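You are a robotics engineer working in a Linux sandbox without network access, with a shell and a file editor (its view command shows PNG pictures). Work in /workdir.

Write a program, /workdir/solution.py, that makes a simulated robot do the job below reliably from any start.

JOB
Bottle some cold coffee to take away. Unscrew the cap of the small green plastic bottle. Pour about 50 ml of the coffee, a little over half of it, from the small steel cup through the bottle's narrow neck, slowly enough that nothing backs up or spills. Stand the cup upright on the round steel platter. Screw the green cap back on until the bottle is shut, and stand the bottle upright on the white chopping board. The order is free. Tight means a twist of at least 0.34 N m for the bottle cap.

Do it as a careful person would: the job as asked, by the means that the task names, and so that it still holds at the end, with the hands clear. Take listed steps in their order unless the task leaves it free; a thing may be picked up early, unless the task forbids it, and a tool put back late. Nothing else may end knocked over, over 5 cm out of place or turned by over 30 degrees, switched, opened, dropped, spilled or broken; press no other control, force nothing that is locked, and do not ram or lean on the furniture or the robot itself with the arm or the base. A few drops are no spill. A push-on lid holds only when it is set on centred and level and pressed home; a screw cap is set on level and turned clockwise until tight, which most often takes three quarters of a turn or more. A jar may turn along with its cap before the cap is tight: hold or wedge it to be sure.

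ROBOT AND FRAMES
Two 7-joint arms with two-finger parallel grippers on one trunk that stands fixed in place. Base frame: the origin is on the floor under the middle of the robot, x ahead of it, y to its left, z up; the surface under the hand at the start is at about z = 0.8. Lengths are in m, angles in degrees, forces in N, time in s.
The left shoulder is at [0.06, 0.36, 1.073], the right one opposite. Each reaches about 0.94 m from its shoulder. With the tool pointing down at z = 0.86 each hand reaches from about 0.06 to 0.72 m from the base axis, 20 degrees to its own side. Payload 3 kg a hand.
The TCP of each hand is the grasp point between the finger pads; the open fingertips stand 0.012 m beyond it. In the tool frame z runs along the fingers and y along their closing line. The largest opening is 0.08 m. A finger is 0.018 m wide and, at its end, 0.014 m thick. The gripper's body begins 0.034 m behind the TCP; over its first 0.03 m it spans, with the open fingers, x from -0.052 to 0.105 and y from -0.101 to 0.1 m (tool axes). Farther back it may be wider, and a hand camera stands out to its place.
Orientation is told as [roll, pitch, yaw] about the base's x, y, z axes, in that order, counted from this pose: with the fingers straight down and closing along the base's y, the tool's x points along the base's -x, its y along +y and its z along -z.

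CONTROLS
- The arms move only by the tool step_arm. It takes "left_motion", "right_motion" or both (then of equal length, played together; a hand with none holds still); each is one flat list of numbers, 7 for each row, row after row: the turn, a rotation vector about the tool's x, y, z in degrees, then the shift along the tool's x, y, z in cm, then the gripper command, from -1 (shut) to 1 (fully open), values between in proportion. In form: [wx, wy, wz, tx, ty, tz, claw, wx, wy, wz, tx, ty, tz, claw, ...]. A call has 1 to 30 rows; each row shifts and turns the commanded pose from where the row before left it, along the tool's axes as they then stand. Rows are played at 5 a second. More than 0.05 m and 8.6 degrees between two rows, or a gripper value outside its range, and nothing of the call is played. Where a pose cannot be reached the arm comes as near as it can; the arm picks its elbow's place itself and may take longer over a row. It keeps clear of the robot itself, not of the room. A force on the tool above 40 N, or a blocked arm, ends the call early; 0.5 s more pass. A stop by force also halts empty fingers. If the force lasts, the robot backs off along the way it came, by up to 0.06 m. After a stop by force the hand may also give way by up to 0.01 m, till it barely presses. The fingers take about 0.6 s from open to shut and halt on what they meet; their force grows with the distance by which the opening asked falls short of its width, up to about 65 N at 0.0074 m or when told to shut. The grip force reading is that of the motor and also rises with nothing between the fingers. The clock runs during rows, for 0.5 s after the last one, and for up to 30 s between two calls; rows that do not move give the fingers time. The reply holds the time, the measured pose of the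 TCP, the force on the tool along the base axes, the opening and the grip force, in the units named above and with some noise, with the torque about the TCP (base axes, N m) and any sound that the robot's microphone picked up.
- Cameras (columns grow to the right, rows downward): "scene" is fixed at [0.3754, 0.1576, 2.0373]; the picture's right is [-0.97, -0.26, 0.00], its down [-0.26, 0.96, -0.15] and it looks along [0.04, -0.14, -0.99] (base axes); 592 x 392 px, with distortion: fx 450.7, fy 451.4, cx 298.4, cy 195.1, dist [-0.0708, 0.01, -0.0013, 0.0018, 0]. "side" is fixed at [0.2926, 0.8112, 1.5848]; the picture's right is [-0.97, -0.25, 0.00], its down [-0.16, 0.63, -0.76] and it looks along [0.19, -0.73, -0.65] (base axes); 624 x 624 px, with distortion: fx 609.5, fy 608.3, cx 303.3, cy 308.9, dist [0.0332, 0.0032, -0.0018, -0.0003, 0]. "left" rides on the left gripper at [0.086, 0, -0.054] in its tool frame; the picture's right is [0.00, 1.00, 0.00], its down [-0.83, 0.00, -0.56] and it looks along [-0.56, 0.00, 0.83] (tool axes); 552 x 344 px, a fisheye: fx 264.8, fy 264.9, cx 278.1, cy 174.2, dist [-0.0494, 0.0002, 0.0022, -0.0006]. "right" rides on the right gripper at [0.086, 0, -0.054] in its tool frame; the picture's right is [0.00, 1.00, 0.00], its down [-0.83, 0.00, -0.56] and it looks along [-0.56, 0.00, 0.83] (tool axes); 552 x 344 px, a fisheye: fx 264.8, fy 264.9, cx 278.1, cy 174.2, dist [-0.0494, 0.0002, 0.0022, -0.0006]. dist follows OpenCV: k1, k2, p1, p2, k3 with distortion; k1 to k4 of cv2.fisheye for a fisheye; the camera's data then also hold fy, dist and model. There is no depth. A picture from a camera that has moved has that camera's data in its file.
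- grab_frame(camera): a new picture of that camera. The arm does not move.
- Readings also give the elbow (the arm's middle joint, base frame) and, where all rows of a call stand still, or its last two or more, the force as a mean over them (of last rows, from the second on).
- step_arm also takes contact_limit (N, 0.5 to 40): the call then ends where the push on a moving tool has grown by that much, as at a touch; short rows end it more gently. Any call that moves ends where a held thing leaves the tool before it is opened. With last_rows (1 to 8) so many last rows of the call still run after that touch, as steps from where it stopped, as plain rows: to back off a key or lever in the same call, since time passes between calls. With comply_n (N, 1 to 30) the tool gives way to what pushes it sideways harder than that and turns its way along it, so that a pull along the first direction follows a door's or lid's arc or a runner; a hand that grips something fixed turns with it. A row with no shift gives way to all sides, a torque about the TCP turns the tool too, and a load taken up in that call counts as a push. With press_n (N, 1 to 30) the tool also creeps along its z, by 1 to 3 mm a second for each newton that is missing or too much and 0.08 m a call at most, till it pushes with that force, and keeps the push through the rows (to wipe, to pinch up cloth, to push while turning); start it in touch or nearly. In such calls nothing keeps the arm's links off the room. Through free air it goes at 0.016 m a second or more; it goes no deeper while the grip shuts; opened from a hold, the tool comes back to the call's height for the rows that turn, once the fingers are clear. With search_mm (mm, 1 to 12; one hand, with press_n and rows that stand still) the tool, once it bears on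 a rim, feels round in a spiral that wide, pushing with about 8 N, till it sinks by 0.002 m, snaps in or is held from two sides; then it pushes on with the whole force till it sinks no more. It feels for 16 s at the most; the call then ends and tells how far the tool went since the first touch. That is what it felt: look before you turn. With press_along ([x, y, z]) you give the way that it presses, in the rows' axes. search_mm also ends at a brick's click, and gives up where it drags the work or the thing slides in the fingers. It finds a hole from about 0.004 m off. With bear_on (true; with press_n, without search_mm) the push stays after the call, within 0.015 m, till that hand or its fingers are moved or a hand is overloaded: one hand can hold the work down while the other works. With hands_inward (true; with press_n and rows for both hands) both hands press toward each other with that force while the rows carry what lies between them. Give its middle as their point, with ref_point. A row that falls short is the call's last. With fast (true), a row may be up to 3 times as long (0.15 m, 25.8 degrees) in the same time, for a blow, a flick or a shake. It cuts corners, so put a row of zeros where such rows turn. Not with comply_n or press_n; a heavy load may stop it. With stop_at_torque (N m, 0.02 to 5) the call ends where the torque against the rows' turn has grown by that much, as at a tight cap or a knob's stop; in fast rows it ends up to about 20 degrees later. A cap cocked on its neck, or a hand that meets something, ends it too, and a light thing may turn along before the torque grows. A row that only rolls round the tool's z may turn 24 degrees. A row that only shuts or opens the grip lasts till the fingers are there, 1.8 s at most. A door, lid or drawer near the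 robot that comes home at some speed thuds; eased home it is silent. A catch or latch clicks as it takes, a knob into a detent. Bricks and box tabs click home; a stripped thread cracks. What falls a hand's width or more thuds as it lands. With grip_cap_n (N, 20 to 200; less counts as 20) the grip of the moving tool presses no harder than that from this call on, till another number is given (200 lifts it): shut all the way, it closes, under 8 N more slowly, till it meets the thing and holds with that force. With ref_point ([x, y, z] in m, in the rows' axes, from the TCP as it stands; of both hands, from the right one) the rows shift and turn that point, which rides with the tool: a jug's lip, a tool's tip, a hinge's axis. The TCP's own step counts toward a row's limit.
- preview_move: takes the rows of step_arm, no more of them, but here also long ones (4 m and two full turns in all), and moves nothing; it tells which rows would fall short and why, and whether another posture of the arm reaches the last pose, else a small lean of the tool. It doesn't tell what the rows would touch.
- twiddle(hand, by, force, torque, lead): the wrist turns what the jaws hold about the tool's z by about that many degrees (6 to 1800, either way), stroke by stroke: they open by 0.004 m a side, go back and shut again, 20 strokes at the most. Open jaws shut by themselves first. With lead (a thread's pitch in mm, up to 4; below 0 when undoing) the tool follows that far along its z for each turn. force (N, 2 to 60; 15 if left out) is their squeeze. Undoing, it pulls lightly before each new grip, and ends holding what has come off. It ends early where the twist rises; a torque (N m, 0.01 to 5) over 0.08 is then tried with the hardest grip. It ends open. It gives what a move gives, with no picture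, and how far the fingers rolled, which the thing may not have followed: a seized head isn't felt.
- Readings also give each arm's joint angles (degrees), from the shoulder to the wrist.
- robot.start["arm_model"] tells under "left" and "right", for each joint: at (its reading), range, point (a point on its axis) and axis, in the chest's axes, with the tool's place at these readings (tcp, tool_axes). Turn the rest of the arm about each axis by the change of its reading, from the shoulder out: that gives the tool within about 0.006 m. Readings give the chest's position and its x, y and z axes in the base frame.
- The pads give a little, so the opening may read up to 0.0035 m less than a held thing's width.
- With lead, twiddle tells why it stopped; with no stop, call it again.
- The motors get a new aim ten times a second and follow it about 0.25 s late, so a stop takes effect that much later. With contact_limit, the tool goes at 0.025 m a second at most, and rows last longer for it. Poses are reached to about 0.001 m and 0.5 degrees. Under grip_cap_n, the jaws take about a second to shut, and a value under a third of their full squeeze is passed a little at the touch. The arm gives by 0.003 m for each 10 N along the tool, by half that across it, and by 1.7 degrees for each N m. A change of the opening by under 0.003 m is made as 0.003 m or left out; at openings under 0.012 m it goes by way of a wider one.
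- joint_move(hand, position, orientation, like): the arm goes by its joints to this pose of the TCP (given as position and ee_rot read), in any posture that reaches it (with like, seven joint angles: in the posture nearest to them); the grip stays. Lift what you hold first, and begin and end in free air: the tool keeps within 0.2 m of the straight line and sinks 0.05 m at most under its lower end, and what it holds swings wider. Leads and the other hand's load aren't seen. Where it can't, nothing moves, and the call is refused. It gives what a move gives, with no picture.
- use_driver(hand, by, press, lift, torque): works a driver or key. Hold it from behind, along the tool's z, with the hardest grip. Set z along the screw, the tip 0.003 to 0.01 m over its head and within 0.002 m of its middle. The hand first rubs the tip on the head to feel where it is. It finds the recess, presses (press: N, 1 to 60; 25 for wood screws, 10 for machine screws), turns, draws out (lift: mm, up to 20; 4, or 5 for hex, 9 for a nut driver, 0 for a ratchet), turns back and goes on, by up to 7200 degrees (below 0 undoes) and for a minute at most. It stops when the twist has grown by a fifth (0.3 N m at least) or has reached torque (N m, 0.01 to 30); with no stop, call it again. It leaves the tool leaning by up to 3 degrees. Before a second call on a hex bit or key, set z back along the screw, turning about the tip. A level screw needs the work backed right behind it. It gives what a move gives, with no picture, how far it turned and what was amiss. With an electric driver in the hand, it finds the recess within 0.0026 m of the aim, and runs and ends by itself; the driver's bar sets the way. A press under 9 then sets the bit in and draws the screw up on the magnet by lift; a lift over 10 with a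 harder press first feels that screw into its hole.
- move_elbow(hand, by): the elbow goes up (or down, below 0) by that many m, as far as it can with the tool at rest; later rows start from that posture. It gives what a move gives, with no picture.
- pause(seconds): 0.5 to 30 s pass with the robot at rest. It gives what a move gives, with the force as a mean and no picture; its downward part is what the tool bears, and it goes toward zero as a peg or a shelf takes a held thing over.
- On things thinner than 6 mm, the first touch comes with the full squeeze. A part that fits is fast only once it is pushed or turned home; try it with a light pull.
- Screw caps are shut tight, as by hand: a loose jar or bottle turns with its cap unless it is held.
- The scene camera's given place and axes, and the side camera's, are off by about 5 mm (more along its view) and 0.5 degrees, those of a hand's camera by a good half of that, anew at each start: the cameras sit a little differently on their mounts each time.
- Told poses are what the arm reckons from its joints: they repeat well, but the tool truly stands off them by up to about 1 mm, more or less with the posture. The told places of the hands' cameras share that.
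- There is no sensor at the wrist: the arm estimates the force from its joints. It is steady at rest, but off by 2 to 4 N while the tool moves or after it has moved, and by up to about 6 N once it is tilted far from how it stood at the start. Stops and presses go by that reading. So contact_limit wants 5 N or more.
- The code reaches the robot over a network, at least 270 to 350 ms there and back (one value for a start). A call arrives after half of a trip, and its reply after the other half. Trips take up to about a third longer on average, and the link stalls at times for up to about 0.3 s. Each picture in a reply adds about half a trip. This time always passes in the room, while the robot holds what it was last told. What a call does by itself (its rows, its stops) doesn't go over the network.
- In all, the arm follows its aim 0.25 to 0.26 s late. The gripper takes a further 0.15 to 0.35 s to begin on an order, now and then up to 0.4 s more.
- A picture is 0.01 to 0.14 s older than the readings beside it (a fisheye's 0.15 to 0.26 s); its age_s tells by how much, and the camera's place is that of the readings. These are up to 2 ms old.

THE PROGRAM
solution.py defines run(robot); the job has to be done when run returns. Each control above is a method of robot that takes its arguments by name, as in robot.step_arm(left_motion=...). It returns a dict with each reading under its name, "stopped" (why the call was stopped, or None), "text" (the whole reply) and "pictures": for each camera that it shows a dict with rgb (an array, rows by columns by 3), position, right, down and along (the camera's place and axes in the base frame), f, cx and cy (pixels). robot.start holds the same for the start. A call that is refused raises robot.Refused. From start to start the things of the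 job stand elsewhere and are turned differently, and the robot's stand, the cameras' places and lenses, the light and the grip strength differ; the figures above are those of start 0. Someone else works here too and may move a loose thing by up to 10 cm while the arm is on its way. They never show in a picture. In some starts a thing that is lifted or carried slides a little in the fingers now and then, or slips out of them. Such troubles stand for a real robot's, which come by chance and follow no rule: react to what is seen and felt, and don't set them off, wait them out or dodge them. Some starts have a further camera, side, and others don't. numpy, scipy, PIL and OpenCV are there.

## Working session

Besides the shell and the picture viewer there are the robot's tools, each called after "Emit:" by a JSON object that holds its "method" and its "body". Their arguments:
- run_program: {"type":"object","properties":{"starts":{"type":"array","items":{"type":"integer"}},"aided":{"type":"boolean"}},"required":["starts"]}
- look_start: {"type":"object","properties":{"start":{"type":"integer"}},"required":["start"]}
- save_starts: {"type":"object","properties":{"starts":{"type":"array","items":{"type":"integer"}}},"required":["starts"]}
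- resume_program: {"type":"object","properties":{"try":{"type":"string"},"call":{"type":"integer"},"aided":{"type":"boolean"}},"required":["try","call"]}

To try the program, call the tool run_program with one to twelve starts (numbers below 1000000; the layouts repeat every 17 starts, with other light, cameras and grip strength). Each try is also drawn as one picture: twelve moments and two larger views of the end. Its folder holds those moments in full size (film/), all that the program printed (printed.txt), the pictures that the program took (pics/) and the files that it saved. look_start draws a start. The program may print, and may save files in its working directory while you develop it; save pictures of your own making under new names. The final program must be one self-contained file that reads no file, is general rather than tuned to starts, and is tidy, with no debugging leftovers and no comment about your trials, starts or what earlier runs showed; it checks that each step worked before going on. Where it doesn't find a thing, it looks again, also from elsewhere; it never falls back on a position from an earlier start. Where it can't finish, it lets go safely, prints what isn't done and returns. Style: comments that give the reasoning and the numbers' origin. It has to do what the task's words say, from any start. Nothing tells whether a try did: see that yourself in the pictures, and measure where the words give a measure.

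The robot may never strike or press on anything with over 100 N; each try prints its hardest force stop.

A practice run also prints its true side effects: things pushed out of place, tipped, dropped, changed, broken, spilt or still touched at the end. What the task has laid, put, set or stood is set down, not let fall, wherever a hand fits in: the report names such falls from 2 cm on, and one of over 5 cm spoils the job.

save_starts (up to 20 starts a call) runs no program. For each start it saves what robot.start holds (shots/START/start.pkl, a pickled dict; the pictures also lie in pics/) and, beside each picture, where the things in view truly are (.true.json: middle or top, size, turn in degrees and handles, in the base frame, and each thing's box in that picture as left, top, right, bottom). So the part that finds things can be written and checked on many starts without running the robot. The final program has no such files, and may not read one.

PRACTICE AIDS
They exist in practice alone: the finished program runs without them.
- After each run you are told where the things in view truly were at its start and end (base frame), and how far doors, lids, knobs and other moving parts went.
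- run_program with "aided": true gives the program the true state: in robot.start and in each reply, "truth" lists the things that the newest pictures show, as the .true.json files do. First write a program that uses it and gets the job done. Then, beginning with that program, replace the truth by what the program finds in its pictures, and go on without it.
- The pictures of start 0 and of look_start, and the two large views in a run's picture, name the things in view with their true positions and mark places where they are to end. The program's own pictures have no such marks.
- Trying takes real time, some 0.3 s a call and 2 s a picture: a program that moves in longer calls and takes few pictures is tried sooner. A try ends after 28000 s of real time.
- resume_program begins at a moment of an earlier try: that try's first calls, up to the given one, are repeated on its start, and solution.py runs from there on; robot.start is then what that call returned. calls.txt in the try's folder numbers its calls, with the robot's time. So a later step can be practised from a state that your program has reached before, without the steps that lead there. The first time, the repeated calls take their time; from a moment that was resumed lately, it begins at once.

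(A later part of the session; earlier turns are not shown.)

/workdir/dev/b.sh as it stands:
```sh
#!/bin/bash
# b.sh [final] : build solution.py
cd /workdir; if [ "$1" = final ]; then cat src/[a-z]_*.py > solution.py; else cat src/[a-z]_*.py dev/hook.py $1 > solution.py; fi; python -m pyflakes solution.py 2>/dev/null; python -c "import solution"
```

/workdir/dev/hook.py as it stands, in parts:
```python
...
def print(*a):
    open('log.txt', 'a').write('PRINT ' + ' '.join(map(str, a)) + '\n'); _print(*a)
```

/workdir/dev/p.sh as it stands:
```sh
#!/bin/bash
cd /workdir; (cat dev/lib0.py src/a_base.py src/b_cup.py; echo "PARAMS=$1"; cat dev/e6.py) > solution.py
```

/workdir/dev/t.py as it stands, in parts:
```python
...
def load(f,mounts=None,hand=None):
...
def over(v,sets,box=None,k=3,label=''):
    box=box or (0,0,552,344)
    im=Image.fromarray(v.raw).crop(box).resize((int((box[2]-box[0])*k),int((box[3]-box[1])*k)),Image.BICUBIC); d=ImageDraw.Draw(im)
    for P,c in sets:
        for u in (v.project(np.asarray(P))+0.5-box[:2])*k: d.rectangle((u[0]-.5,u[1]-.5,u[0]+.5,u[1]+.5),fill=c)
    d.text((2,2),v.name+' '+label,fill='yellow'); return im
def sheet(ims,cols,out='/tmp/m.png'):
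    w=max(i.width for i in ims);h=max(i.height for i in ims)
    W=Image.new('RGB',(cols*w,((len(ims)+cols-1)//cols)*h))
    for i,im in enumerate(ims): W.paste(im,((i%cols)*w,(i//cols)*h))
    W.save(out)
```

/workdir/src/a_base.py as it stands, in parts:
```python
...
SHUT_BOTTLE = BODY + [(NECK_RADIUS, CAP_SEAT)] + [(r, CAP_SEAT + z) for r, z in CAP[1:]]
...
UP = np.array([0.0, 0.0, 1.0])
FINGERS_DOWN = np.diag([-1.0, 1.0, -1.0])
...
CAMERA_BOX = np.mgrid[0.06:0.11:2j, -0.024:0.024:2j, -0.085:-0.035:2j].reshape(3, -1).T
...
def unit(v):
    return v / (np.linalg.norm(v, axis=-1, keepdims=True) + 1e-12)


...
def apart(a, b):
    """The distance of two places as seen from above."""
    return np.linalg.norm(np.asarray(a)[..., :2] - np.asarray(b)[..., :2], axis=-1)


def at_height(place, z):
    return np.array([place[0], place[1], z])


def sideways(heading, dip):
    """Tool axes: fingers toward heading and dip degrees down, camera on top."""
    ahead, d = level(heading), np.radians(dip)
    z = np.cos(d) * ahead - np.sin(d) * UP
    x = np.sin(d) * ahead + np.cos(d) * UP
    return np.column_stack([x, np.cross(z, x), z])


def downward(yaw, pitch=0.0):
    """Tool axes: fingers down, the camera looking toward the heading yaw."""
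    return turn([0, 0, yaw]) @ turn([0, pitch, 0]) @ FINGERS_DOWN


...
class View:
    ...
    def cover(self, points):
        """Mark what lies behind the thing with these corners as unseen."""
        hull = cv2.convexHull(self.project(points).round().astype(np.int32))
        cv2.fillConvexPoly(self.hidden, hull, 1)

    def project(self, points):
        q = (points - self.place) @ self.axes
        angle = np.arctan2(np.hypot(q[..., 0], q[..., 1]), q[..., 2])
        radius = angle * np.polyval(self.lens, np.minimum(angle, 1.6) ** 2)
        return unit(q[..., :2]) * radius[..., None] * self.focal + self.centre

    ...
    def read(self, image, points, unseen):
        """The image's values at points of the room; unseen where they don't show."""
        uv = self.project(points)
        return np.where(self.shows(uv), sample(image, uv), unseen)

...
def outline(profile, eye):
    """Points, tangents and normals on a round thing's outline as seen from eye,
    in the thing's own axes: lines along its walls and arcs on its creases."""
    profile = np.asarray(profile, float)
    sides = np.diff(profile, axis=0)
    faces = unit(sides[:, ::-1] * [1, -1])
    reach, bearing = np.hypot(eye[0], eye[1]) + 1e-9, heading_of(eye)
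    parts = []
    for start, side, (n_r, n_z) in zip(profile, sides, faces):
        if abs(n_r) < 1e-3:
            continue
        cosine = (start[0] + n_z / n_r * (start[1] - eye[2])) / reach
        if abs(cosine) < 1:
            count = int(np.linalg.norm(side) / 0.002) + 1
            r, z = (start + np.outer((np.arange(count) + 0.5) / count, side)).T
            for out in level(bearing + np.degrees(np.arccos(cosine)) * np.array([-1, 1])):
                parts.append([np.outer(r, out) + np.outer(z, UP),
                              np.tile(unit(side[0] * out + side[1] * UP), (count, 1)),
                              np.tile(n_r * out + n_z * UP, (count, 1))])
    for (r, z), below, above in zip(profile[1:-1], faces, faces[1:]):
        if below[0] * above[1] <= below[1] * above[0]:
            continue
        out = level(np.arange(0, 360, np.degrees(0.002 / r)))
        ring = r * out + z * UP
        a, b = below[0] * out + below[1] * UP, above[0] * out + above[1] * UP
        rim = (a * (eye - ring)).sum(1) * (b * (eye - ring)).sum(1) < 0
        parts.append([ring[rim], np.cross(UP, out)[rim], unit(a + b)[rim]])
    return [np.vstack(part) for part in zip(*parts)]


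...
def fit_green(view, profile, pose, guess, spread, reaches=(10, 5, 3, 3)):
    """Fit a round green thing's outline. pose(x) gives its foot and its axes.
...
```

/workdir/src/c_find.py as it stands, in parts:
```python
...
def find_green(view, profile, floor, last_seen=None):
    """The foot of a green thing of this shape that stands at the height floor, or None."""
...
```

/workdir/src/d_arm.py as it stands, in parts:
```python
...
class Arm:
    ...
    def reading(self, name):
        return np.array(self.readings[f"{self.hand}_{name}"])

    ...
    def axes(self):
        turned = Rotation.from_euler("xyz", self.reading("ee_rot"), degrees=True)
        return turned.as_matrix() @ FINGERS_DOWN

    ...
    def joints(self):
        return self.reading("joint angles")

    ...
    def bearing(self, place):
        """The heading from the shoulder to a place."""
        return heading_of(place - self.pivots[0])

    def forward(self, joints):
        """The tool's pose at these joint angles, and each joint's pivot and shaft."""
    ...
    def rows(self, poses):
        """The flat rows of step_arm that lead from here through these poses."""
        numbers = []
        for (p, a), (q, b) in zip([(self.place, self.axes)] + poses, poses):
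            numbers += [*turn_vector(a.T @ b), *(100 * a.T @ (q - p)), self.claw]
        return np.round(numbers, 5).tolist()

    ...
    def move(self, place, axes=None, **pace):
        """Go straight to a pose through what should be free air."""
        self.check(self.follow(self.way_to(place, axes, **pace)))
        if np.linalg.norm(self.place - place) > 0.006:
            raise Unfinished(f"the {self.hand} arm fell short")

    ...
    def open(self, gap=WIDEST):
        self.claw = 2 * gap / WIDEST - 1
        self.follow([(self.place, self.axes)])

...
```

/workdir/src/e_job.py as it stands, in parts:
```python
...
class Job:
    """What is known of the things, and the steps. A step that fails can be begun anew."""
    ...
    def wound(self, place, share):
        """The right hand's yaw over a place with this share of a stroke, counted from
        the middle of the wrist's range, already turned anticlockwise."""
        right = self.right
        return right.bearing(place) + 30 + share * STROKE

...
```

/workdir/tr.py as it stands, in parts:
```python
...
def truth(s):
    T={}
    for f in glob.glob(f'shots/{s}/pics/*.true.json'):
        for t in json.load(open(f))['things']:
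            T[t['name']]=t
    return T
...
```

```bash
cd /workdir; cat src/c_find.py dev/hook.py dev/t.py
```

```text
# ------------------------------------------------------------------- finding
# The part of the counter that the hands reach, as a map.
CELL = 0.004
MAP = np.moveaxis(np.mgrid[0.14:0.8:CELL, -0.9:0.96:CELL, 0:1][..., 0], 0, -1)
SPOTS = MAP.reshape(-1, 3)
SHOVE = 0.125    # someone may move a thing by 0.1 m; the rest allows for error


def within_shove(last_seen):
    """The spots that a thing may be at; all, if it hasn't been seen yet."""
    return np.full(len(SPOTS), True) if last_seen is None else apart(SPOTS, last_seen) < SHOVE


def find_green(view, profile, floor, last_seen=None):
    """The foot of a green thing of this shape that stands at the height floor, or None."""
    # The plastic reads over 0.7, its label 0.4, the cloth and reflections under 0.35.
    green = np.clip((view.green / (view.grey + 20) - 0.2) / 0.4, 0, 1)
    height = profile[-1][1]
    inside = solid([(r, np.clip(z, 0.003, height - 0.003)) for r, z in profile[1:-1]], 0.85)
    spots = SPOTS[within_shove(last_seen)] + floor * UP
    spots = spots[view.read(green, spots[:, None] + np.outer([0.5, 0.85], height * UP), 0).max(1) > 0.7]
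    filled = view.read(green, spots[:, None] + inside, 0.6).mean(1)
    for _ in range(3):
        if not len(spots) or filled.max() < 0.65:
            break
        spot = spots[filled.argmax()]
        foot, share = fit_green(view, profile, upright, spot, [0.01, 0.01, 0.0005])
        if share > 0.6:
            return foot
        filled[apart(spots, spot) < 0.03] = 0
    return None


def find_cup(view, floor, last_seen=None):
    """The standing cup, or None: a dark pool with light steel all round it."""
    light = np.log(view.grey + 20)
    spots = SPOTS[within_shove(last_seen)] + (floor + CUP_HEIGHT) * UP
    # Coffee some 30 mm down shows on the near side of the opening.
    sight = view.place - spots
    lean = 0.015 * sight * [1, 1, 0] / sight[:, 2:]
    size = CUP_BORE - np.linalg.norm(lean, axis=1)
    likely = (size > 0.004) & (view.read(view.grey, spots + lean, 255) < 70)
    spots, lean, size = spots[likely], lean[likely], size[likely, None, None]
    pool = view.read(light, (spots + lean)[:, None] + 0.6 * size * RING[::15], 6)
    around = np.maximum(view.read(light, spots[:, None] + CUP_RIM * RING[::9], 0),
                        view.read(light, spots[:, None] + 1.2 * CUP_RIM * RING[::9], 0))
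    contrast = np.sort(around, 1)[:, :4].mean(1) - pool.mean(1)
    for _ in range(4):
        if not len(spots) or contrast.max() < 0.75:
            break
        spot = spots[contrast.argmax()]
        near = spot + np.mgrid[-12:13, -12:13, 0:1].reshape(3, -1).T * 0.001
        cup, _, shares = fit_cup(view, upright, best_rim(view, near, np.eye(3)),
                                 [0.003, 0.003, 0.0005])
        if shares[0] > 0.25 and shares[1] > 0.6:
            return cup
        contrast[apart(spots, spot) < 0.02] = 0
    return None


def best_rim(view, rims, axes):
    """That one of many places for the cup's rim where its bright bead shows best."""
    out = RING[::2] @ axes.T
    n = view.normals(rims.mean(0) + CUP_RIM * out, np.cross(axes[:, 2], out), out)[1]
    bead = bead_response(view, rims.mean(0))(view.project(rims[:, None] + CUP_RIM * out), n)
    return rims[np.clip(bead, -5, 20).mean(1).argmax()]


def laid_flat(view, z):
    """The pixels of the map at height z, and which of them show, and not too flatly."""
    plane = MAP + z * UP
    uv = view.project(plane)
    seen = ndimage.binary_erosion(view.shows(uv), iterations=2)
    return uv, seen & (apart(plane, view.place) < 1.8 * (view.place[2] - z))


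def match(field, points, weights):
    """At each cell of the map, the mean of field times weights at points around it."""
    cells = np.round(points[:, :2] / CELL).astype(int)
    size = abs(cells).max()
    kernel = np.zeros((2 * size + 1,) * 2, complex)
    np.add.at(kernel, tuple((cells + size).T), weights / len(points))
    return sum(cv2.filter2D(np.float32(part(field)), -1, np.float32(part(kernel)),
                            borderType=cv2.BORDER_CONSTANT) for part in (np.real, np.imag))


def coloured(view, z):
    return view.read(np.ptp(view.rgb, axis=2) / (view.grey + 20), MAP + z * UP, 0) > 0.3


def find_platter(view, last_seen=None):
    """The middle of the platter's floor, or None: circles within circles, and unlike
    the plate of cheese no colour inside."""
    # Squaring a slope keeps its line and drops its sign: steel shines light or dark.
    by_row, by_column = np.gradient(np.log(view.grey + 20))
    slope = by_column + 1j * by_row
    blur = view.focal[0] * CELL / (view.place[2] - COUNTER)
    grain = np.sqrt(ndimage.gaussian_filter(slope ** 2, blur)
                    / (ndimage.gaussian_filter(abs(slope) ** 2, blur) + 0.005 ** 2))
    roundness = shown = 0
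    for inner, outer, z in PLATTER_BANDS:
        uv, seen = laid_flat(view, z)
        line = sample(grain, uv)
        by_x, by_y = (d[..., 0] * line.real + d[..., 1] * line.imag
                      for d in np.gradient(uv, axis=(0, 1)))
        lines = abs(line) ** 2 * np.exp(2j * np.arctan2(by_y, by_x)) * seen
        rings = np.vstack([r * RING for r in np.linspace(inner, outer, 5)])
        roundness += match(lines, rings, np.exp(2j * np.arctan2(rings[:, 1], rings[:, 0])))
        shown += match(seen, rings, 1.0)
    score = roundness / (shown + 0.45) - match(coloured(view, PLATTER_FLOOR), 0.04 * RING, 1.0)
    score = score.ravel() * within_shove(last_seen)
    # The platter scores 0.5 to 0.8; a pan, which lies nowhere near it, up to 0.45.
    found = score.max() > (0.55 if last_seen is None else 0.4)
    return SPOTS[score.argmax()] + PLATTER_FLOOR * UP if found else None


def find_board(views, last_seen=None):
    """The middle of the board's top and its axes, or None: an oblong of the board's
    size that is lighter than the counter in each view, as glare is not."""
    edges, white, shown = 0, True, False
    for view in views:
        uv, seen = laid_flat(view, BOARD_TOP)
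        light = np.log(sample(view.grey, uv) + 20)
        by_x, by_y = np.gradient(light)
        slope = (by_x + 1j * by_y) * seen
        edges += ndimage.gaussian_filter(slope / np.hypot(abs(slope), 0.04), 0.8) / len(views)
        # Of what is not near black, the darkest third is counter.
        counter = np.percentile(light[seen & (light > np.log(90))], 35)
        white &= ~seen | (light > counter + 0.15) & ~coloured(view, BOARD_TOP)
        shown |= seen
    white &= shown
    run = np.linspace(-1, 1, 80)
    sides = np.vstack([np.c_[0 * run + s, run] for s in (-1, 1)]
                      + [np.c_[run, 0 * run + s] for s in (-1, 1)]) * BOARD_HALF
    inward = np.repeat([1, -1, 1j, -1j], len(run))
    face = np.mgrid[-1:1:30j, -1:1:40j].reshape(2, -1).T * BOARD_HALF

    def score(yaw):
        axes = turn(yaw * UP)[:2, :2]
        return (match(edges, sides @ axes.T, inward * np.exp(1j * np.radians(yaw)))
                + match(white, face @ axes.T, 1.0)).ravel()

    yaws = np.arange(-90, 90, 3.0)
    scores = np.array([score(yaw) for yaw in yaws]) * within_shove(last_seen)
    yaw, spot = np.unravel_index(scores.argmax(), scores.shape)
    return (SPOTS[spot] + BOARD_TOP * UP, turn(yaws[yaw] * UP)) if scores.max() > 1.05 else None


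def find_pot(views, board):
    """The foot of the salt pot on the board, or None. It is white on white, so any
    edge counts that runs along its outline."""
    middle, axes = board
    spots = SPOTS[(abs((SPOTS - middle) @ axes)[:, :2] < BOARD_HALF).all(1)] + BOARD_TOP * UP
    score = np.zeros(len(spots))
    for view in views:
        edge = falling(np.log(view.grey + 20), 2.0)
        # The outline changes little from one spot to the next; one serves a 4 cm square.
        squares = np.round(spots[:, :2] / 0.04) @ [1, 1000]
        for square in np.unique(squares):
            here = spots[squares == square]
            points, along, outward = (part[::3] for part in outline(POT, view.place - here.mean(0)))
            n = view.normals(points + here.mean(0), along, outward)[1]
            uv = view.project(here[:, None] + points)
            across = abs(edge(uv, n)) - abs(edge(uv, n[:, ::-1] * [1, -1]))
            score[squares == square] += (np.clip(across / 0.08, -1, 1) * view.shows(uv)).mean(1)
    return spots[score.argmax()] if score.max() > 0.4 * len(views) else None


def fit_mouth(view, guess):
    """The middle of the open neck's top from the edge of its dark bore, or None."""
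    darker = falling(np.log(view.grey + 20), 1.5)
    out = RING[view.shows(view.project(guess + (BORE_RADIUS + 0.002) * RING))]
    if len(out) < len(RING) / 2:
        return None
    near = guess + np.mgrid[-10:11, -10:11, 0:1].reshape(3, -1).T * 0.0005
    n = view.normals(guess + BORE_RADIUS * out, np.cross(UP, out), -out)[1]
    contrast = darker(view.project(near[:, None] + BORE_RADIUS * out), n)

    def bore(x):
        return x[:3] + x[3] * out

    def edges(x, reach):
        yield view, bore, snap(view, bore(x), np.cross(UP, out), -out, darker, reach, 0.1)

    best = near[np.minimum(contrast, 0.5).mean(1).argmax()]
    x, (share,) = fit_edges(edges, np.r_[best, BORE_RADIUS], [0.003, 0.003, 1e-5, 0.0002], (3, 3))
    return x[:3] if share > 0.5 else None


def fit_held_cup(view, rim, axes):
    """The cup in the fingers, or None; rim and axes are its last pose in the tool's frame.
    It can slide along the pads and swing about their closing line, and no more."""
    def pose(x):
        return view.from_tool(x[:3]), view.tool_axes @ turn([0, x[3], 0]) @ axes

    cup, x, shares = fit_cup(view, pose, [*rim, 0], [0.003, 0.0005, 0.003, 0.05])
    if shares[0] < 0.6 or np.linalg.norm(x[:3] - rim) > 0.0015:
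        slid = view.from_tool(rim + np.mgrid[-20:11, 0:1, -15:16].reshape(3, -1).T * 0.001)
        fits = []
        for swing in (0, -8, 8, -16, 16):
            start = best_rim(view, slid, pose([*rim, swing])[1]) - view.tool_place
            fits.append(fit_cup(view, pose, [*start @ view.tool_axes, swing], [0.003, 0.0005, 0.003, 5]))
        cup, x, shares = max(fits, key=lambda fit: fit[2][0])
    return cup if shares[0] > 0.5 else None


def fit_held_cap(view, foot):
    """The foot and axes of the cap in the tool's frame, or None; foot is where it was."""
    def pose(x):
        return view.from_tool(x[:3]), view.tool_axes @ turn([0, x[3], 0]) @ FINGERS_DOWN

    x, share = fit_green(view, CAP, pose, [*foot, 0], [0.003, 0.0005, 0.003, 3], (20, 10, 5, 3, 3))
    return (x[:3], view.tool_axes.T @ pose(x)[1]) if share > 0.6 else None


# ---- development hooks
import pickle as _pk
TRUTH = {}; VERBOSE = 0; _N = [0]; _LOG = []
def _note(r):
    t = r.get('truth')
    if t:
        for x in (t['things'] if isinstance(t, dict) else t): TRUTH[x['name']] = x
def log(*a):
    s = ' '.join(str(np.round(x, 4)) if isinstance(x, (np.ndarray, float)) else str(x) for x in a)
    open('log.txt', 'a').write(s + '\n')
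    if VERBOSE: print(s)
_call = Arm.call
def _c(self, control, **kw):
    try: r = _call(self, control, **kw)
    except Exception as e:
        _N[0] += 1; log(_N[0], control, self.hand, 'REFUSED', str(e)[:300]); raise
    _N[0] += 1; _note(r); h = self.hand
    extra = [l for l in r['text'].split('\n') if not l.startswith(('left_', 'right_', 'chest', 't:', 'taken', 'stopped')) and 'joints allow' not in l]
    if control not in ('grab_frame', 'pause') or extra:
        log(_N[0], control, h, {k: v for k, v in kw.items() if k not in ('left_motion', 'right_motion', 'hand', 'position', 'orientation', 'like')} or '', 't', r.get('t'), r['stopped'] or '', extra or '',
            *[r.get(h + '_' + k) for k in ('position', 'force', 'wrist_torque', 'finger_gap', 'gripper_force')], self.joints.round().astype(int))
    return r
Arm.call = _c
_view = Arm.view
def _v(self, picture):
    _pk.dump(dict(pic=picture, last={k: v for k, v in self.readings.items() if k not in ('pictures', 'truth', 'text')}, truth=dict(TRUTH), mount=self.mount), open(f'v{_N[0]:03d}{self.hand[0]}.pkl', 'wb'))
    return _view(self, picture)
Arm.view = _v
def _short(r):
    if isinstance(r, Cup): return f'Cup({r.rim.round(4)} tilt {r.tilt:.1f} {r.volume():.1f}ml)'
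    if isinstance(r, tuple): return f'{np.round(r[0], 4)} {turn_vector(r[1]).round(1)}'
    return None if r is None else np.round(r, 4)
def _wrap(name, thing):
    f = globals().get(name)
    if f is None: return
    def g(*a, **k):
        r = f(*a, **k); t = TRUTH.get(thing)
        log('     ', name, _short(r), *(['true', t.get('centre', t.get('top')), t['yaw']] if t else [])); return r
    globals()[name] = g
for _n, _t in (('find_green', 'lime juice bottle'), ('find_cup', 'steel cup'), ('find_platter', 'platter'), ('find_board', 'chopping board'), ('find_pot', 'salt pot'),
               ('fit_mouth', 'lime juice bottle'), ('fit_held_cup', ''), ('fit_held_cap', 'bottle cap'), ('find_mount', '')): _wrap(_n, _t)
_print = print
def print(*a):
    open('log.txt', 'a').write('PRINT ' + ' '.join(map(str, a)) + '\n'); _print(*a)
import sys,glob,os,pickle,time
sys.path.insert(0,'/workdir')
exec(''.join(open(f).read() for f in sorted(glob.glob('/workdir/src/[a-z]_*.py'))))
from PIL import Image,ImageDraw
np.set_printoptions(precision=4,suppress=True,linewidth=200)
def load(f,mounts=None,hand=None):
    d=pickle.load(open(f,'rb'))
    if 'pictures' in d: pic=d['pictures'][hand]; last=d
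    else:
        pic,last=d['pic'],d['last']
        hand=min(('left','right'),key=lambda h:abs(np.linalg.norm(np.array(last[h+'_position'])-pic['position'])-0.1015))
    m=d.get('mount') if mounts is None else mounts[hand]
    v=View(pic,np.array(last[hand+'_position']),Rotation.from_euler('xyz',last[hand+'_ee_rot'],degrees=True).as_matrix()@FINGERS_DOWN,last[hand+'_finger_gap'],CAMERA_PLACE if m is None else m)
    v.hand=hand; v.truth=d.get('truth'); v.name=os.path.basename(f)[:-4]; v.raw=pic['rgb']; v.last=last
    return v
def over(v,sets,box=None,k=3,label=''):
    box=box or (0,0,552,344)
    im=Image.fromarray(v.raw).crop(box).resize((int((box[2]-box[0])*k),int((box[3]-box[1])*k)),Image.BICUBIC); d=ImageDraw.Draw(im)
    for P,c in sets:
        for u in (v.project(np.asarray(P))+0.5-box[:2])*k: d.rectangle((u[0]-.5,u[1]-.5,u[0]+.5,u[1]+.5),fill=c)
    d.text((2,2),v.name+' '+label,fill='yellow'); return im
def sheet(ims,cols,out='/tmp/m.png'):
    w=max(i.width for i in ims);h=max(i.height for i in ims)
    W=Image.new('RGB',(cols*w,((len(ims)+cols-1)//cols)*h))
    for i,im in enumerate(ims): W.paste(im,((i%cols)*w,(i//cols)*h))
    W.save(out)
```

```bash
cd /workdir; for s in 13 9; do ls runs/022_start$s; cut -c1-260 runs/022_start$s/log.txt | tail -22; done
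```

```text
calls.txt
film
film.png
log.txt
pics
printed.txt
solution.py
v003r.pkl
v005l.pkl
v008r.pkl
v010l.pkl
v014l.pkl
v017l.pkl
v020l.pkl
6 step_arm left  t 10.3   [0.4201, 0.2497, 1.2189] [0.6, 1.2, -1.8] [-0.28, 0.08, -0.04] 0.08 0.0 [ -8 -25  18 119   9  99   8]
      find_mount [ 0.0824  0.0028 -0.0487]
      find_cup Cup([0.5058 0.3251 0.875 ] tilt 0.0 91.3ml) true [0.509, 0.328, 0.838] 96.0
      find_green [0.4115 0.2702 0.8001] true [0.414, 0.27, 0.871] 9.0
      find_mount [ 0.0845 -0.     -0.0556]
      find_cup Cup([0.5042 0.3256 0.875 ] tilt 0.0 95.3ml) true [0.509, 0.328, 0.838] 96.0
      find_green [0.4128 0.2688 0.7994] true [0.414, 0.27, 0.871] 9.0
11 step_arm right  t 16.7   [0.4199, -0.1997, 1.2216] [1.2, 0.2, 0.7] [0.1, 0.26, 0.01] 0.08 0.0 [ 34 -30  -7 126  -4  84   8]
12 joint_move left  t 19.4   [0.3175, 0.149, 1.0497] [-2.3, 1.5, -2.1] [0.57, -0.25, -0.6] 0.08 0.0 [ 46  -7  28 148 -56 103 -33]
      find_cup Cup([0.5068 0.3286 0.8749] tilt 0.0 91.3ml) true [0.509, 0.328, 0.838] 96.0
      find_green [0.4131 0.2703 0.8001] true [0.414, 0.27, 0.871] 9.0
15 step_arm left  t 23.3   [0.3479, 0.1901, 0.9239] [-0.9, 1.4, -0.1] [0.29, -0.29, -0.42] 0.08 0.1 [ 41  12  23 150 -65  96 -15]
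      find_cup None true [0.509, 0.328, 0.838] 96.0
      find_green [0.4124 0.27   0.7997] true [0.414, 0.27, 0.871] 9.0
18 step_arm left  t 27.3   [0.3796, 0.2274, 0.8634] [-1.6, 2.9, 0.7] [0.09, -0.27, -0.47] 0.08 0.0 [ 38  23  17 149 -75  93  -7]
      find_cup None true [0.509, 0.328, 0.838] 96.0
      find_green [0.4124 0.2697 0.7992] true [0.414, 0.27, 0.871] 9.0
21 step_arm left  t 31.2   [0.4098, 0.2668, 0.8538] [-2.2, 2.3, -0.3] [0.38, -0.25, -0.48] 0.08 0.0 [ 34  23  13 150 -82  90  -6]
22 step_arm left {'grip_cap_n': 45} t 33.2   [0.4097, 0.2668, 0.8538] [-2.1, 2.2, -0.4] [0.39, -0.26, -0.46] 0.0645 39.8 [ 34  23  13 150 -82  90  -6]
23 step_arm right  t 37.5  ['right hand out of reach, approached as far as the arm can: row 10 (row 10: the arm would meet the other arm; short by 0.031 m and 0.0 degrees)'] [0.4149, 0.1231, 1.1243] [0.6, -0.5, -0.2] [0.04, 0.07, 0.05] 0.08 0.0 [ -9  18  70 10
PRINT Trying to unscrew the cap: the right arm fell short
PRINT Not done: unscrew the cap; pour the coffee; stand the cup on the platter; screw the cap on; stand the bottle on the board.
calls.txt
film
film.png
log.txt
pics
printed.txt
solution.py
v003r.pkl
v005l.pkl
v008r.pkl
v010l.pkl
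v014l.pkl
v017l.pkl
v020l.pkl
v027r.pkl
      find_green [0.4591 0.042  0.8001] true [0.461, 0.045, 0.871] 44.0
      find_mount [ 0.087  -0.0003 -0.0555]
      find_cup Cup([0.5615 0.1714 0.8753] tilt 0.0 93.7ml) true [0.564, 0.173, 0.838] -123.0
      find_green [0.4608 0.043  0.7994] true [0.461, 0.045, 0.871] 44.0
11 step_arm right  t 16.0   [0.4205, -0.2864, 1.2204] [-1.4, 0.5, -0.3] [0.03, -0.18, 0.07] 0.08 0.2 [  8 -34   3 130   2  85 -10]
12 joint_move left  t 19.1   [0.3103, 0.0122, 1.0501] [0.3, 2.2, 1.2] [0.18, 0.22, -0.26] 0.08 0.0 [ 49  -9  32 150 -81  83 -38]
      find_cup None true [0.564, 0.173, 0.838] -123.0
      find_green [0.4597 0.0459 0.8006] true [0.461, 0.045, 0.871] 44.0
15 step_arm left  t 23.0   [0.3588, 0.0255, 0.9238] [-0.2, 1.5, 2.6] [0.12, 0.3, -0.21] 0.08 0.1 [ 46  15  28 147 -95  89 -20]
      find_cup None true [0.564, 0.173, 0.838] -123.0
      find_green [0.46   0.0451 0.8003] true [0.461, 0.045, 0.871] 44.0
18 step_arm left  t 26.9   [0.4069, 0.0347, 0.8632] [-0.3, 0.8, 2.0] [0.14, 0.11, -0.18] 0.08 0.1 [  44   27   22  142 -105   90  -15]
      find_cup None true [0.564, 0.173, 0.838] -123.0
      find_green [0.4596 0.0446 0.8   ] true [0.461, 0.045, 0.871] 44.0
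21 step_arm left  t 30.8   [0.4561, 0.0434, 0.8529] [-0.8, 0.2, -0.1] [0.18, 0.0, -0.02] 0.08 0.1 [  41   29   18  139 -112   88  -16]
22 step_arm left {'grip_cap_n': 45} t 32.8   [0.456, 0.0434, 0.8527] [-0.7, 0.2, -0.3] [0.19, -0.02, -0.02] 0.0644 40.0 [  41   29   18  139 -112   88  -16]
23 step_arm right  t 35.8   [0.4603, 0.0454, 1.0802] [-0.1, -0.4, -0.2] [0.03, -0.16, 0.02] 0.08 0.0 [ 18   4  28 113  -2  64  27]
24 step_arm right  t 37.8   [0.4603, 0.0451, 1.0801] [-0.9, -2.1, 0.2] [0.05, -0.13, -0.03] 0.08 0.1 [ 15   4  31 113  -2  64 -85]
25 step_arm right  t 39.9   [0.4594, 0.0446, 0.9939] [-2.2, -0.7, -0.1] [0.0, -0.31, 0.08] 0.08 0.1 [  5  11  42 120 -10  52 -80]
      find_green None true [0.461, 0.044, 0.872] 43.0
PRINT Trying to unscrew the cap: no sight of the bottle's top
PRINT Not done: unscrew the cap; pour the coffee; stand the cup on the platter; screw the cap on; stand the bottle on the board.
```

```bash
cd /workdir; tail -3 runs/022_start13/log.txt; cat > /tmp/a.py <<'E'
exec(open('/workdir/dev/t.py').read())
v=load('runs/022_start9/v027r.pkl')
foot=np.array([.461,.044,.8])
L=v.last
la=Rotation.from_euler('xyz',L['left_ee_rot'],degrees=True).as_matrix()@FINGERS_DOWN
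box=np.array(L['left_position'])+CAMERA_BOX@la.T
p=outline(SHUT_BOTTLE,v.place-foot)[0]+foot
sheet([over(v,[(p,'red'),(box,'cyan')],k=2)],1)
E
python /tmp/a.py
```

```text
23 step_arm right  t 37.5  ['right hand out of reach, approached as far as the arm can: row 10 (row 10: the arm would meet the other arm; short by 0.031 m and 0.0 degrees)'] [0.4149, 0.1231, 1.1243] [0.6, -0.5, -0.2] [0.04, 0.07, 0.05] 0.08 0.0 [ -9  18  70 101 -17  73  46]
PRINT Trying to unscrew the cap: the right arm fell short
PRINT Not done: unscrew the cap; pour the coffee; stand the cup on the platter; screw the cap on; stand the bottle on the board.
```

View /tmp/m.png

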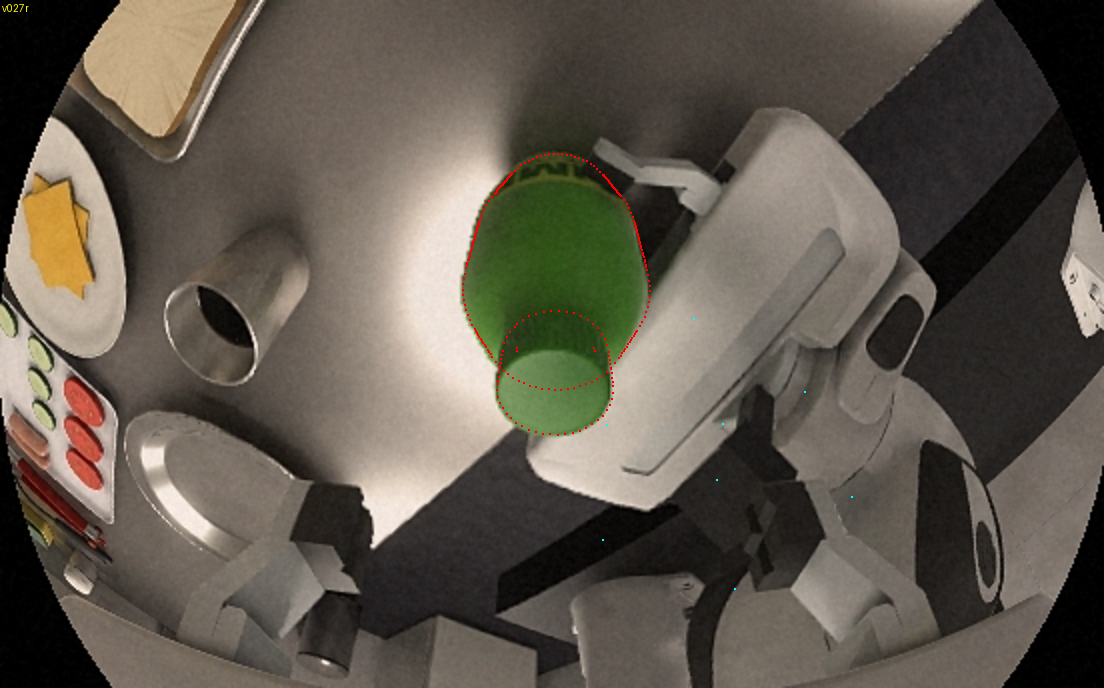

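View /workdir/runs/022_start13/film.png

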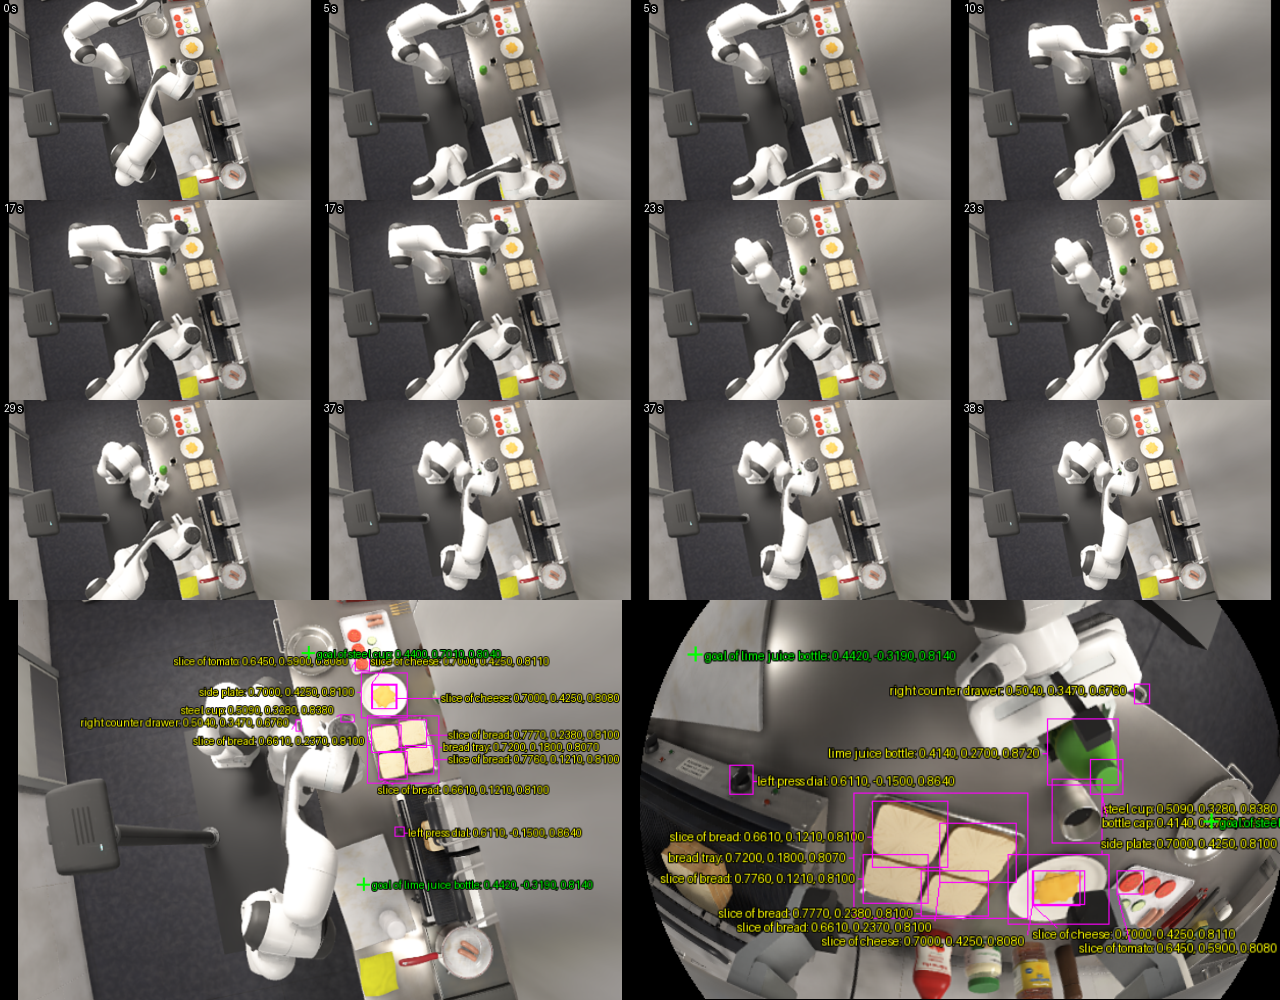

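```bash
cd /workdir; cat dev/h1.py; cat tr.py; cat > /tmp/a.py <<'E'
exec(open('/workdir/dev/t.py').read())
from tr import truth
for s in range(17):
    T=truth(s)
    g=lambda n: np.array(T[n].get('centre',T[n].get('top')))[:2] if n in T else None
    print(s,'bottle',g('lime juice bottle'),'cup',g('steel cup'),'board',g('chopping board'),T['chopping board']['yaw'],'tray',g('bread tray'),'pot',g('salt pot'),'platter',g('platter'))
print(T['bread tray'])
E
python /tmp/a.py
```

```text
import sys
sys.path.insert(0,'/workdir/dev')
from t import *
from tr import truth
class Rb: pass
for s in range(17):
    r=Rb(); r.start=pickle.load(open(f'/workdir/shots/{s}/start.pkl','rb')); T=truth(s); j=Job(r); L=j.left
    B,C,P=at_height(T['lime juice bottle']['centre'],.8),at_height(T['steel cup']['centre'],.8),np.array(T['platter']['top'])
    axes=sideways(0,15).T; j.cup_in_hand=axes[:,2]*.027+.005*UP,axes
    def st(X,g):
        def f(h):
            a=sideways(h,g.dip); goal=X+g.height*UP-g.short*a[:,2]; return [(at_height(goal-.15*a[:,2],OVERHEAD),a),(goal,a)]
        return f
    m=B+MOUTH*UP; out=[]; t0=time.time()
    for g,X,f,o in ((BOTTLE_GRIP,B,st(B,BOTTLE_GRIP),C),(CUP_GRIP,C,st(C,CUP_GRIP),B),(CUP_GRIP,m,lambda h:[j.cup_pose(m-.19*level(h)+.1*UP,h),j.cup_pose(m+FALL*UP,h,72)],None),(CUP_GRIP,P,lambda h:[j.cup_pose(P+.135*UP-.142*level(h),h),j.cup_pose(P+.075*UP+.028*level(h),h)],B)):
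        h=j.easiest(g,X,f,o); out.append(f"{h:5.0f}({h-L.bearing(X):4.0f}) {[int(L.posture(*p,g.posture)[1]) for p in f(h)]} {'' if o is None else int(1000*hand_room(X,h,o)-32)}")
    print(s,' | '.join(out[2:]),round(time.time()-t0,1))
import json,glob,pickle,os
def truth(s):
    T={}
    for f in glob.glob(f'shots/{s}/pics/*.true.json'):
        for t in json.load(open(f))['things']:
            T[t['name']]=t
    return T
if __name__=='__main__':
  for s in sorted(int(x) for x in os.listdir('shots')):
    T=truth(s); d=pickle.load(open(f'shots/{s}/start.pkl','rb'))
    print(s, list(d['pictures']), d['left_position'], d['right_position'], d['chest position'], d['pictures']['scene']['position'], d['pictures']['scene']['rgb'].shape, d['pictures']['left']['rgb'].shape,d['pictures']['left']['f'],d['pictures']['left'].get('model'))
    for n in ['lime juice bottle','bottle cap','steel cup','platter','steel platter','white chopping board','chopping board','salt pot']:
        t=T.get(n)
        if t: print('    ',n,t.get('centre',t.get('top')),t['size'],t['yaw'],t.get('foot_top_z'))
    print('    ',[k for k in T if k not in ['lime juice bottle','bottle cap','steel cup','platter','steel platter','white chopping board','chopping board','salt pot']])
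0 bottle [ 0.523 -0.014] cup [0.478 0.149] board [ 0.558 -0.394] -173.0 tray None pot [ 0.61  -0.517] platter [0.507 0.396]Traceback (most recent call last):
  File "/tmp/a.py", line 6, in <module>
    print(s,'bottle',g('lime juice bottle'),'cup',g('steel cup'),'board',g('chopping board'),T['chopping board']['yaw'],'tray',g('bread tray'),'pot',g('salt pot'),'platter',g('platter'))
                                                                                             ~^^^^^^^^^^^^^^^^^^
KeyError: 'chopping board'
```

```bash
cd /workdir; cat > /tmp/a.py <<'E'
exec(open('/workdir/dev/t.py').read())
from tr import truth
for s in range(20):
    T=truth(s)
    g=lambda n: np.array(T[n].get('centre',T[n].get('top')))[:2] if n in T else None
    print(s,'bottle',g('lime juice bottle'),'cup',g('steel cup'),'board',g('chopping board'),T.get('chopping board',{}).get('yaw'),'tray',g('bread tray'),'plate',g('side plate'),'platter',g('platter'))
    if 'bread tray' in T: B=T['bread tray']
print(B)
v=load('runs/022_start13/v020l.pkl'); print(v.last['left_elbow'],v.last['left_position'])
v=load('runs/022_start9/v027r.pkl'); print(v.last['left_elbow'],v.last['left_position'],v.last['right_elbow'])
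E
python /tmp/a.py
```

```text
0 bottle [ 0.523 -0.014] cup [0.478 0.149] board [ 0.558 -0.394] -173.0 tray None plate None platter [0.507 0.396]
1 bottle [ 0.485 -0.077] cup [0.499 0.177] board None None tray None plate None platter [0.43  0.587]
2 bottle [0.48  0.055] cup [0.508 0.239] board None None tray None plate None platter [0.429 0.614]
3 bottle [ 0.436 -0.1  ] cup [0.419 0.153] board None None tray None plate [0.65  0.225] platter [0.4   0.416]
4 bottle [0.312 0.01 ] cup [0.347 0.272] board None None tray None plate [0.6   0.325] platter [0.32  0.624]
5 bottle [0.337 0.117] cup [0.441 0.238] board None None tray None plate None platter [0.356 0.5  ]
6 bottle [0.463 0.167] cup [0.541 0.286] board None None tray None plate None platter [0.476 0.634]
7 bottle [0.532 0.073] cup [0.473 0.251] board None None tray None plate None platter [0.438 0.442]
8 bottle [0.436 0.049] cup [0.481 0.284] board None None tray None plate None platter [0.51 0.52]
9 bottle [0.461 0.045] cup [0.564 0.173] board [ 0.524 -0.402] -7.0 tray None plate None platter [0.51 0.42]
10 bottle [ 0.547 -0.088] cup [0.471 0.122] board None None tray None plate None platter [0.44  0.303]
11 bottle [0.409 0.142] cup [0.433 0.362] board None None tray None plate None platter [0.458 0.63 ]
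12 bottle [0.313 0.053] cup [0.387 0.329] board None None tray None plate None platter [0.41 0.52]
13 bottle [0.414 0.27 ] cup [0.509 0.328] board None None tray None plate None platter [0.44  0.701]
14 bottle [ 0.404 -0.02 ] cup [0.491 0.152] board None None tray None plate None platter [0.386 0.48 ]
15 bottle [ 0.543 -0.031] cup [0.521 0.251] board None None tray None plate None platter [0.455 0.604]
16 bottle [ 0.583 -0.044] cup [0.55  0.215] board None None tray None plate None platter [0.465 0.565]
17 bottle [ 0.523 -0.014] cup [0.478 0.149] board None None tray None plate None platter [0.507 0.396]
18 bottle [ 0.485 -0.077] cup [0.499 0.177] board None None tray None plate None platter [0.43  0.587]
19 bottle [0.48  0.055] cup [0.508 0.239] board None None tray None plate None platter [0.429 0.614]Traceback (most recent call last):
  File "/tmp/a.py", line 8, in <module>
    print(B)
          ^
NameError: name 'B' is not defined
```

```bash
cd /workdir; cat > /tmp/p.py <<'E'
def run(robot):
    job = Job(robot); L, R = job.arms
    print(L.reading('elbow'), L.forward(L.joints)[2].round(3))
    b = np.array([.414,.27,.8])
    def pv(poses):
        r = robot.preview_move(right_motion=R.rows(poses))
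        return r['text']
    for z in (0.943, 0.993):
        for yaw in (20,):
            poses=[(np.array([.55,0.0,1.03]),downward(60)),(np.array([.55,.27,1.0]),downward(100)),(at_height(b,z),downward(100))]
            poses+=[(at_height(b,z),downward(y)) for y in list(range(120,200,20))+list(range(160,-50,-20))]
            print(z,pv(poses))
E
dev/b.sh /tmp/p.py
```

```text
(no output)
```

Emit:
{"method": "resume_program", "body": {"try": "022_start13", "call": 22, "aided": true}}

```text
start 13: the program ran to its end; ended at 34 s after 2 calls; force stops 0; side effects: lime bottle is still touched; picture: runs/023_start13/film.png
truly, at the start (base frame, m): lime juice bottle middle [0.414, 0.27, 0.871], turned 9.0 degrees; steel cup middle [0.509, 0.328, 0.838], turned 96.0 degrees; platter top [0.44, 0.701, 0.804], turned -85.0 degrees; white chopping board top [0.442, -0.319, 0.814], turned -174.0 degrees; bottle cap middle [0.414, 0.27, 0.938], turned 9.0 degrees; slice of bread middle [0.717, -0.187, 1.004]; slice of bread middle [0.719, -0.186, 0.991]; slice of bread middle [0.719, -0.187, 0.979]; left press lid middle [0.817, -0.134, 1.051], turned to 17.5 degrees (shut 0.0, open 42.0); slice of bread middle [0.719, -0.187, 0.966]; left press dial middle [0.611, -0.15, 0.864], turned to 0.0 degrees (shut 0.0, open 240.0); slice of bread middle [0.661, 0.121, 0.81]
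truly, at the end (base frame, m): lime juice bottle middle [0.414, 0.27, 0.872], turned 9.0 degrees; steel cup middle [0.509, 0.328, 0.838], turned 96.0 degrees; platter top [0.44, 0.701, 0.804], turned -85.0 degrees; white chopping board top [0.442, -0.319, 0.814], turned -174.0 degrees; bottle cap middle [0.414, 0.27, 0.938], turned 9.0 degrees; right counter drawer middle [0.504, 0.347, 0.676], slid to 0.0 (shut 0.0, open 0.38); slice of bread middle [0.661, 0.237, 0.81]; slice of bread middle [0.661, 0.121, 0.81]; bread tray middle [0.72, 0.18, 0.807], turned 180.0 degrees; slice of cheese middle [0.7, 0.425, 0.811]; slice of cheese middle [0.7, 0.425, 0.808]; side plate middle [0.7, 0.425, 0.81], turned 180.0 degrees; slice of bread middle [0.717, -0.187, 1.004]; slice of bread middle [0.777, 0.238, 0.81]; drip tray middle [0.628, -0.254, 0.915], turned 180.0 degrees; slice of bread middle [0.719, -0.186, 0.991]
truly, parts that move: left press lid turns from 0 (shut) to 42 (open) degrees: 17.5 at the start, 17.5 to 17.5 on the way, 17.5 at the end; left press dial turns from 0 (shut) to 240 (open) degrees: 0 at the start, 0 to 0 on the way, 0 at the end; right press dial turns from 0 (shut) to 240 (open) degrees: 0 at the start, 0 to 0 on the way, 0 at the end; right press lid turns from 0 (shut) to 42 (open) degrees: 20.5 at the start, 20.5 to 20.5 on the way, 20.5 at the end; right counter drawer slides from 0 (shut) to 380 (open) mm: 0 at the start, 0 to 0 on the way, 0 at the end
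[0.2139 0.234  1.3319] [[0.06  0.36  1.073]
 [0.06  0.36  1.073]
 [0.162 0.29  1.364]
 [0.213 0.234 1.332]
 [0.279 0.119 0.963]
 [0.279 0.119 0.963]
 [0.347 0.189 0.864]]
0.943 right hand would fall short: row 2, 3, 4, 5, 6, 7, 8, 9, 10, 11, 12, 13, 14, 15, 16, 17, 18 (row 2: the arm is stretched; short by 0.005 m and 1.0 degrees; no clear posture reaches the last pose from here; it does with the tool turned by [-19.0, -23.0, 0.0] degrees about the base axes)
0.993 right hand would fall short: row 2, 3, 4, 5, 6, 7, 8, 9, 10, 11, 12, 13, 14, 15, 16, 17, 18 (row 2: the arm is stretched; short by 0.005 m and 1.0 degrees; no clear posture reaches the last pose from here)
```

```bash
cd /workdir; python - <<'E'
import re
p='src/a_base.py'; s=open(p).read()
s=s.replace('''    return [np.vstack(part) for part in zip(*parts)]
''','''    points, along, outward = (np.vstack(part) for part in zip(*parts))
    # Where a line of sight just outside still meets the thing, there is no outline.
    r, z = profile.T
    sight = (points + 0.0005 * outward)[:, None] + np.linspace(-1, 1, 61)[:, None] * (
        z[-1] * unit(points - eye)[:, None])
    free = (apart(sight, UP) >= np.interp(sight[..., 2], z, r)).all(1)
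    return points[free], along[free], outward[free]
''')
open(p,'w').write(s)
E
cat > /tmp/a.py <<'E'
exec(open('/workdir/dev/t.py').read())
v=load('runs/022_start9/v027r.pkl')
L=v.last
la=Rotation.from_euler('xyz',L['left_ee_rot'],degrees=True).as_matrix()@FINGERS_DOWN
v.cover(np.array(L['left_position'])+CAMERA_BOX@la.T)
t0=time.time();print(find_green(v,SHUT_BOTTLE,.8,np.array([.461,.044,.8])),time.time()-t0)
foot,sh=fit_green(v,SHUT_BOTTLE,upright,np.array([.461,.044,.8]),[.01,.01,.0005]);print(foot,sh)
p=outline(SHUT_BOTTLE,v.place-foot)[0]+foot
ims=[over(v,[(p,'red')],(180,50,380,250),k=3)]
for f in ('v020l','v008r'):
    v=load(f'runs/022_start9/{f}.pkl')
    foot,sh=fit_green(v,SHUT_BOTTLE,upright,np.array([.461,.044,.8]),[.01,.01,.0005]);print(foot,sh)
    p=outline(SHUT_BOTTLE,v.place-foot)[0]+foot; u=v.project(p); c=u.mean(0).astype(int); r=int(np.ptp(u,axis=0).max()*.7)
    ims.append(over(v,[(p,'red')],(c[0]-r,c[1]-r,c[0]+r,c[1]+r),k=250/r))
sheet(ims,3)
E
python /tmp/a.py
cat > /tmp/p.py <<'E'
def run(robot):
    job = Job(robot); L, R = job.arms; L.claw=-1
    job.bottle=np.array([.414,.27,.8])
    L.move(L.place+0.005*UP)
    for b,dh in (((.41,.06),50),((.41,.06),34),((.41,.06),74),((.36,.0),50),((.45,.12),50),((.55,.06),50),((.55,-.1),50),((.41,-.1),50)):
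        b=np.array([*b,.8]); axes=sideways(L.bearing(b)+dh,6)
        try: L.move(b+.058*UP-.004*axes[:,2],axes)
        except Unfinished as e: print(e)
        print(b,dh,L.joints.round(),L.reading('elbow'))
        for z in (0.943, 0.993):
            y0,y1=job.wound(b,-.65),job.wound(b,.65)
            poses=[(at_height(b,1.08),downward(20)),(at_height(b,z),downward(20))]
            ys=np.linspace(y0,y1,14)
            poses+=[(at_height(b,z),downward(y)) for y in list(ys)+list(ys[::-1])]
            print('  ',z,int(y0),int(y1),robot.preview_move(right_motion=R.rows(poses))['text'])
E
dev/b.sh /tmp/p.py
```

```text
None 0.0073735713958740234
[0.4621 0.044  0.8012] 0.8055555555555556
[0.4596 0.0446 0.8   ] 0.9497907949790795
[0.4592 0.0419 0.8001] 1.0
```

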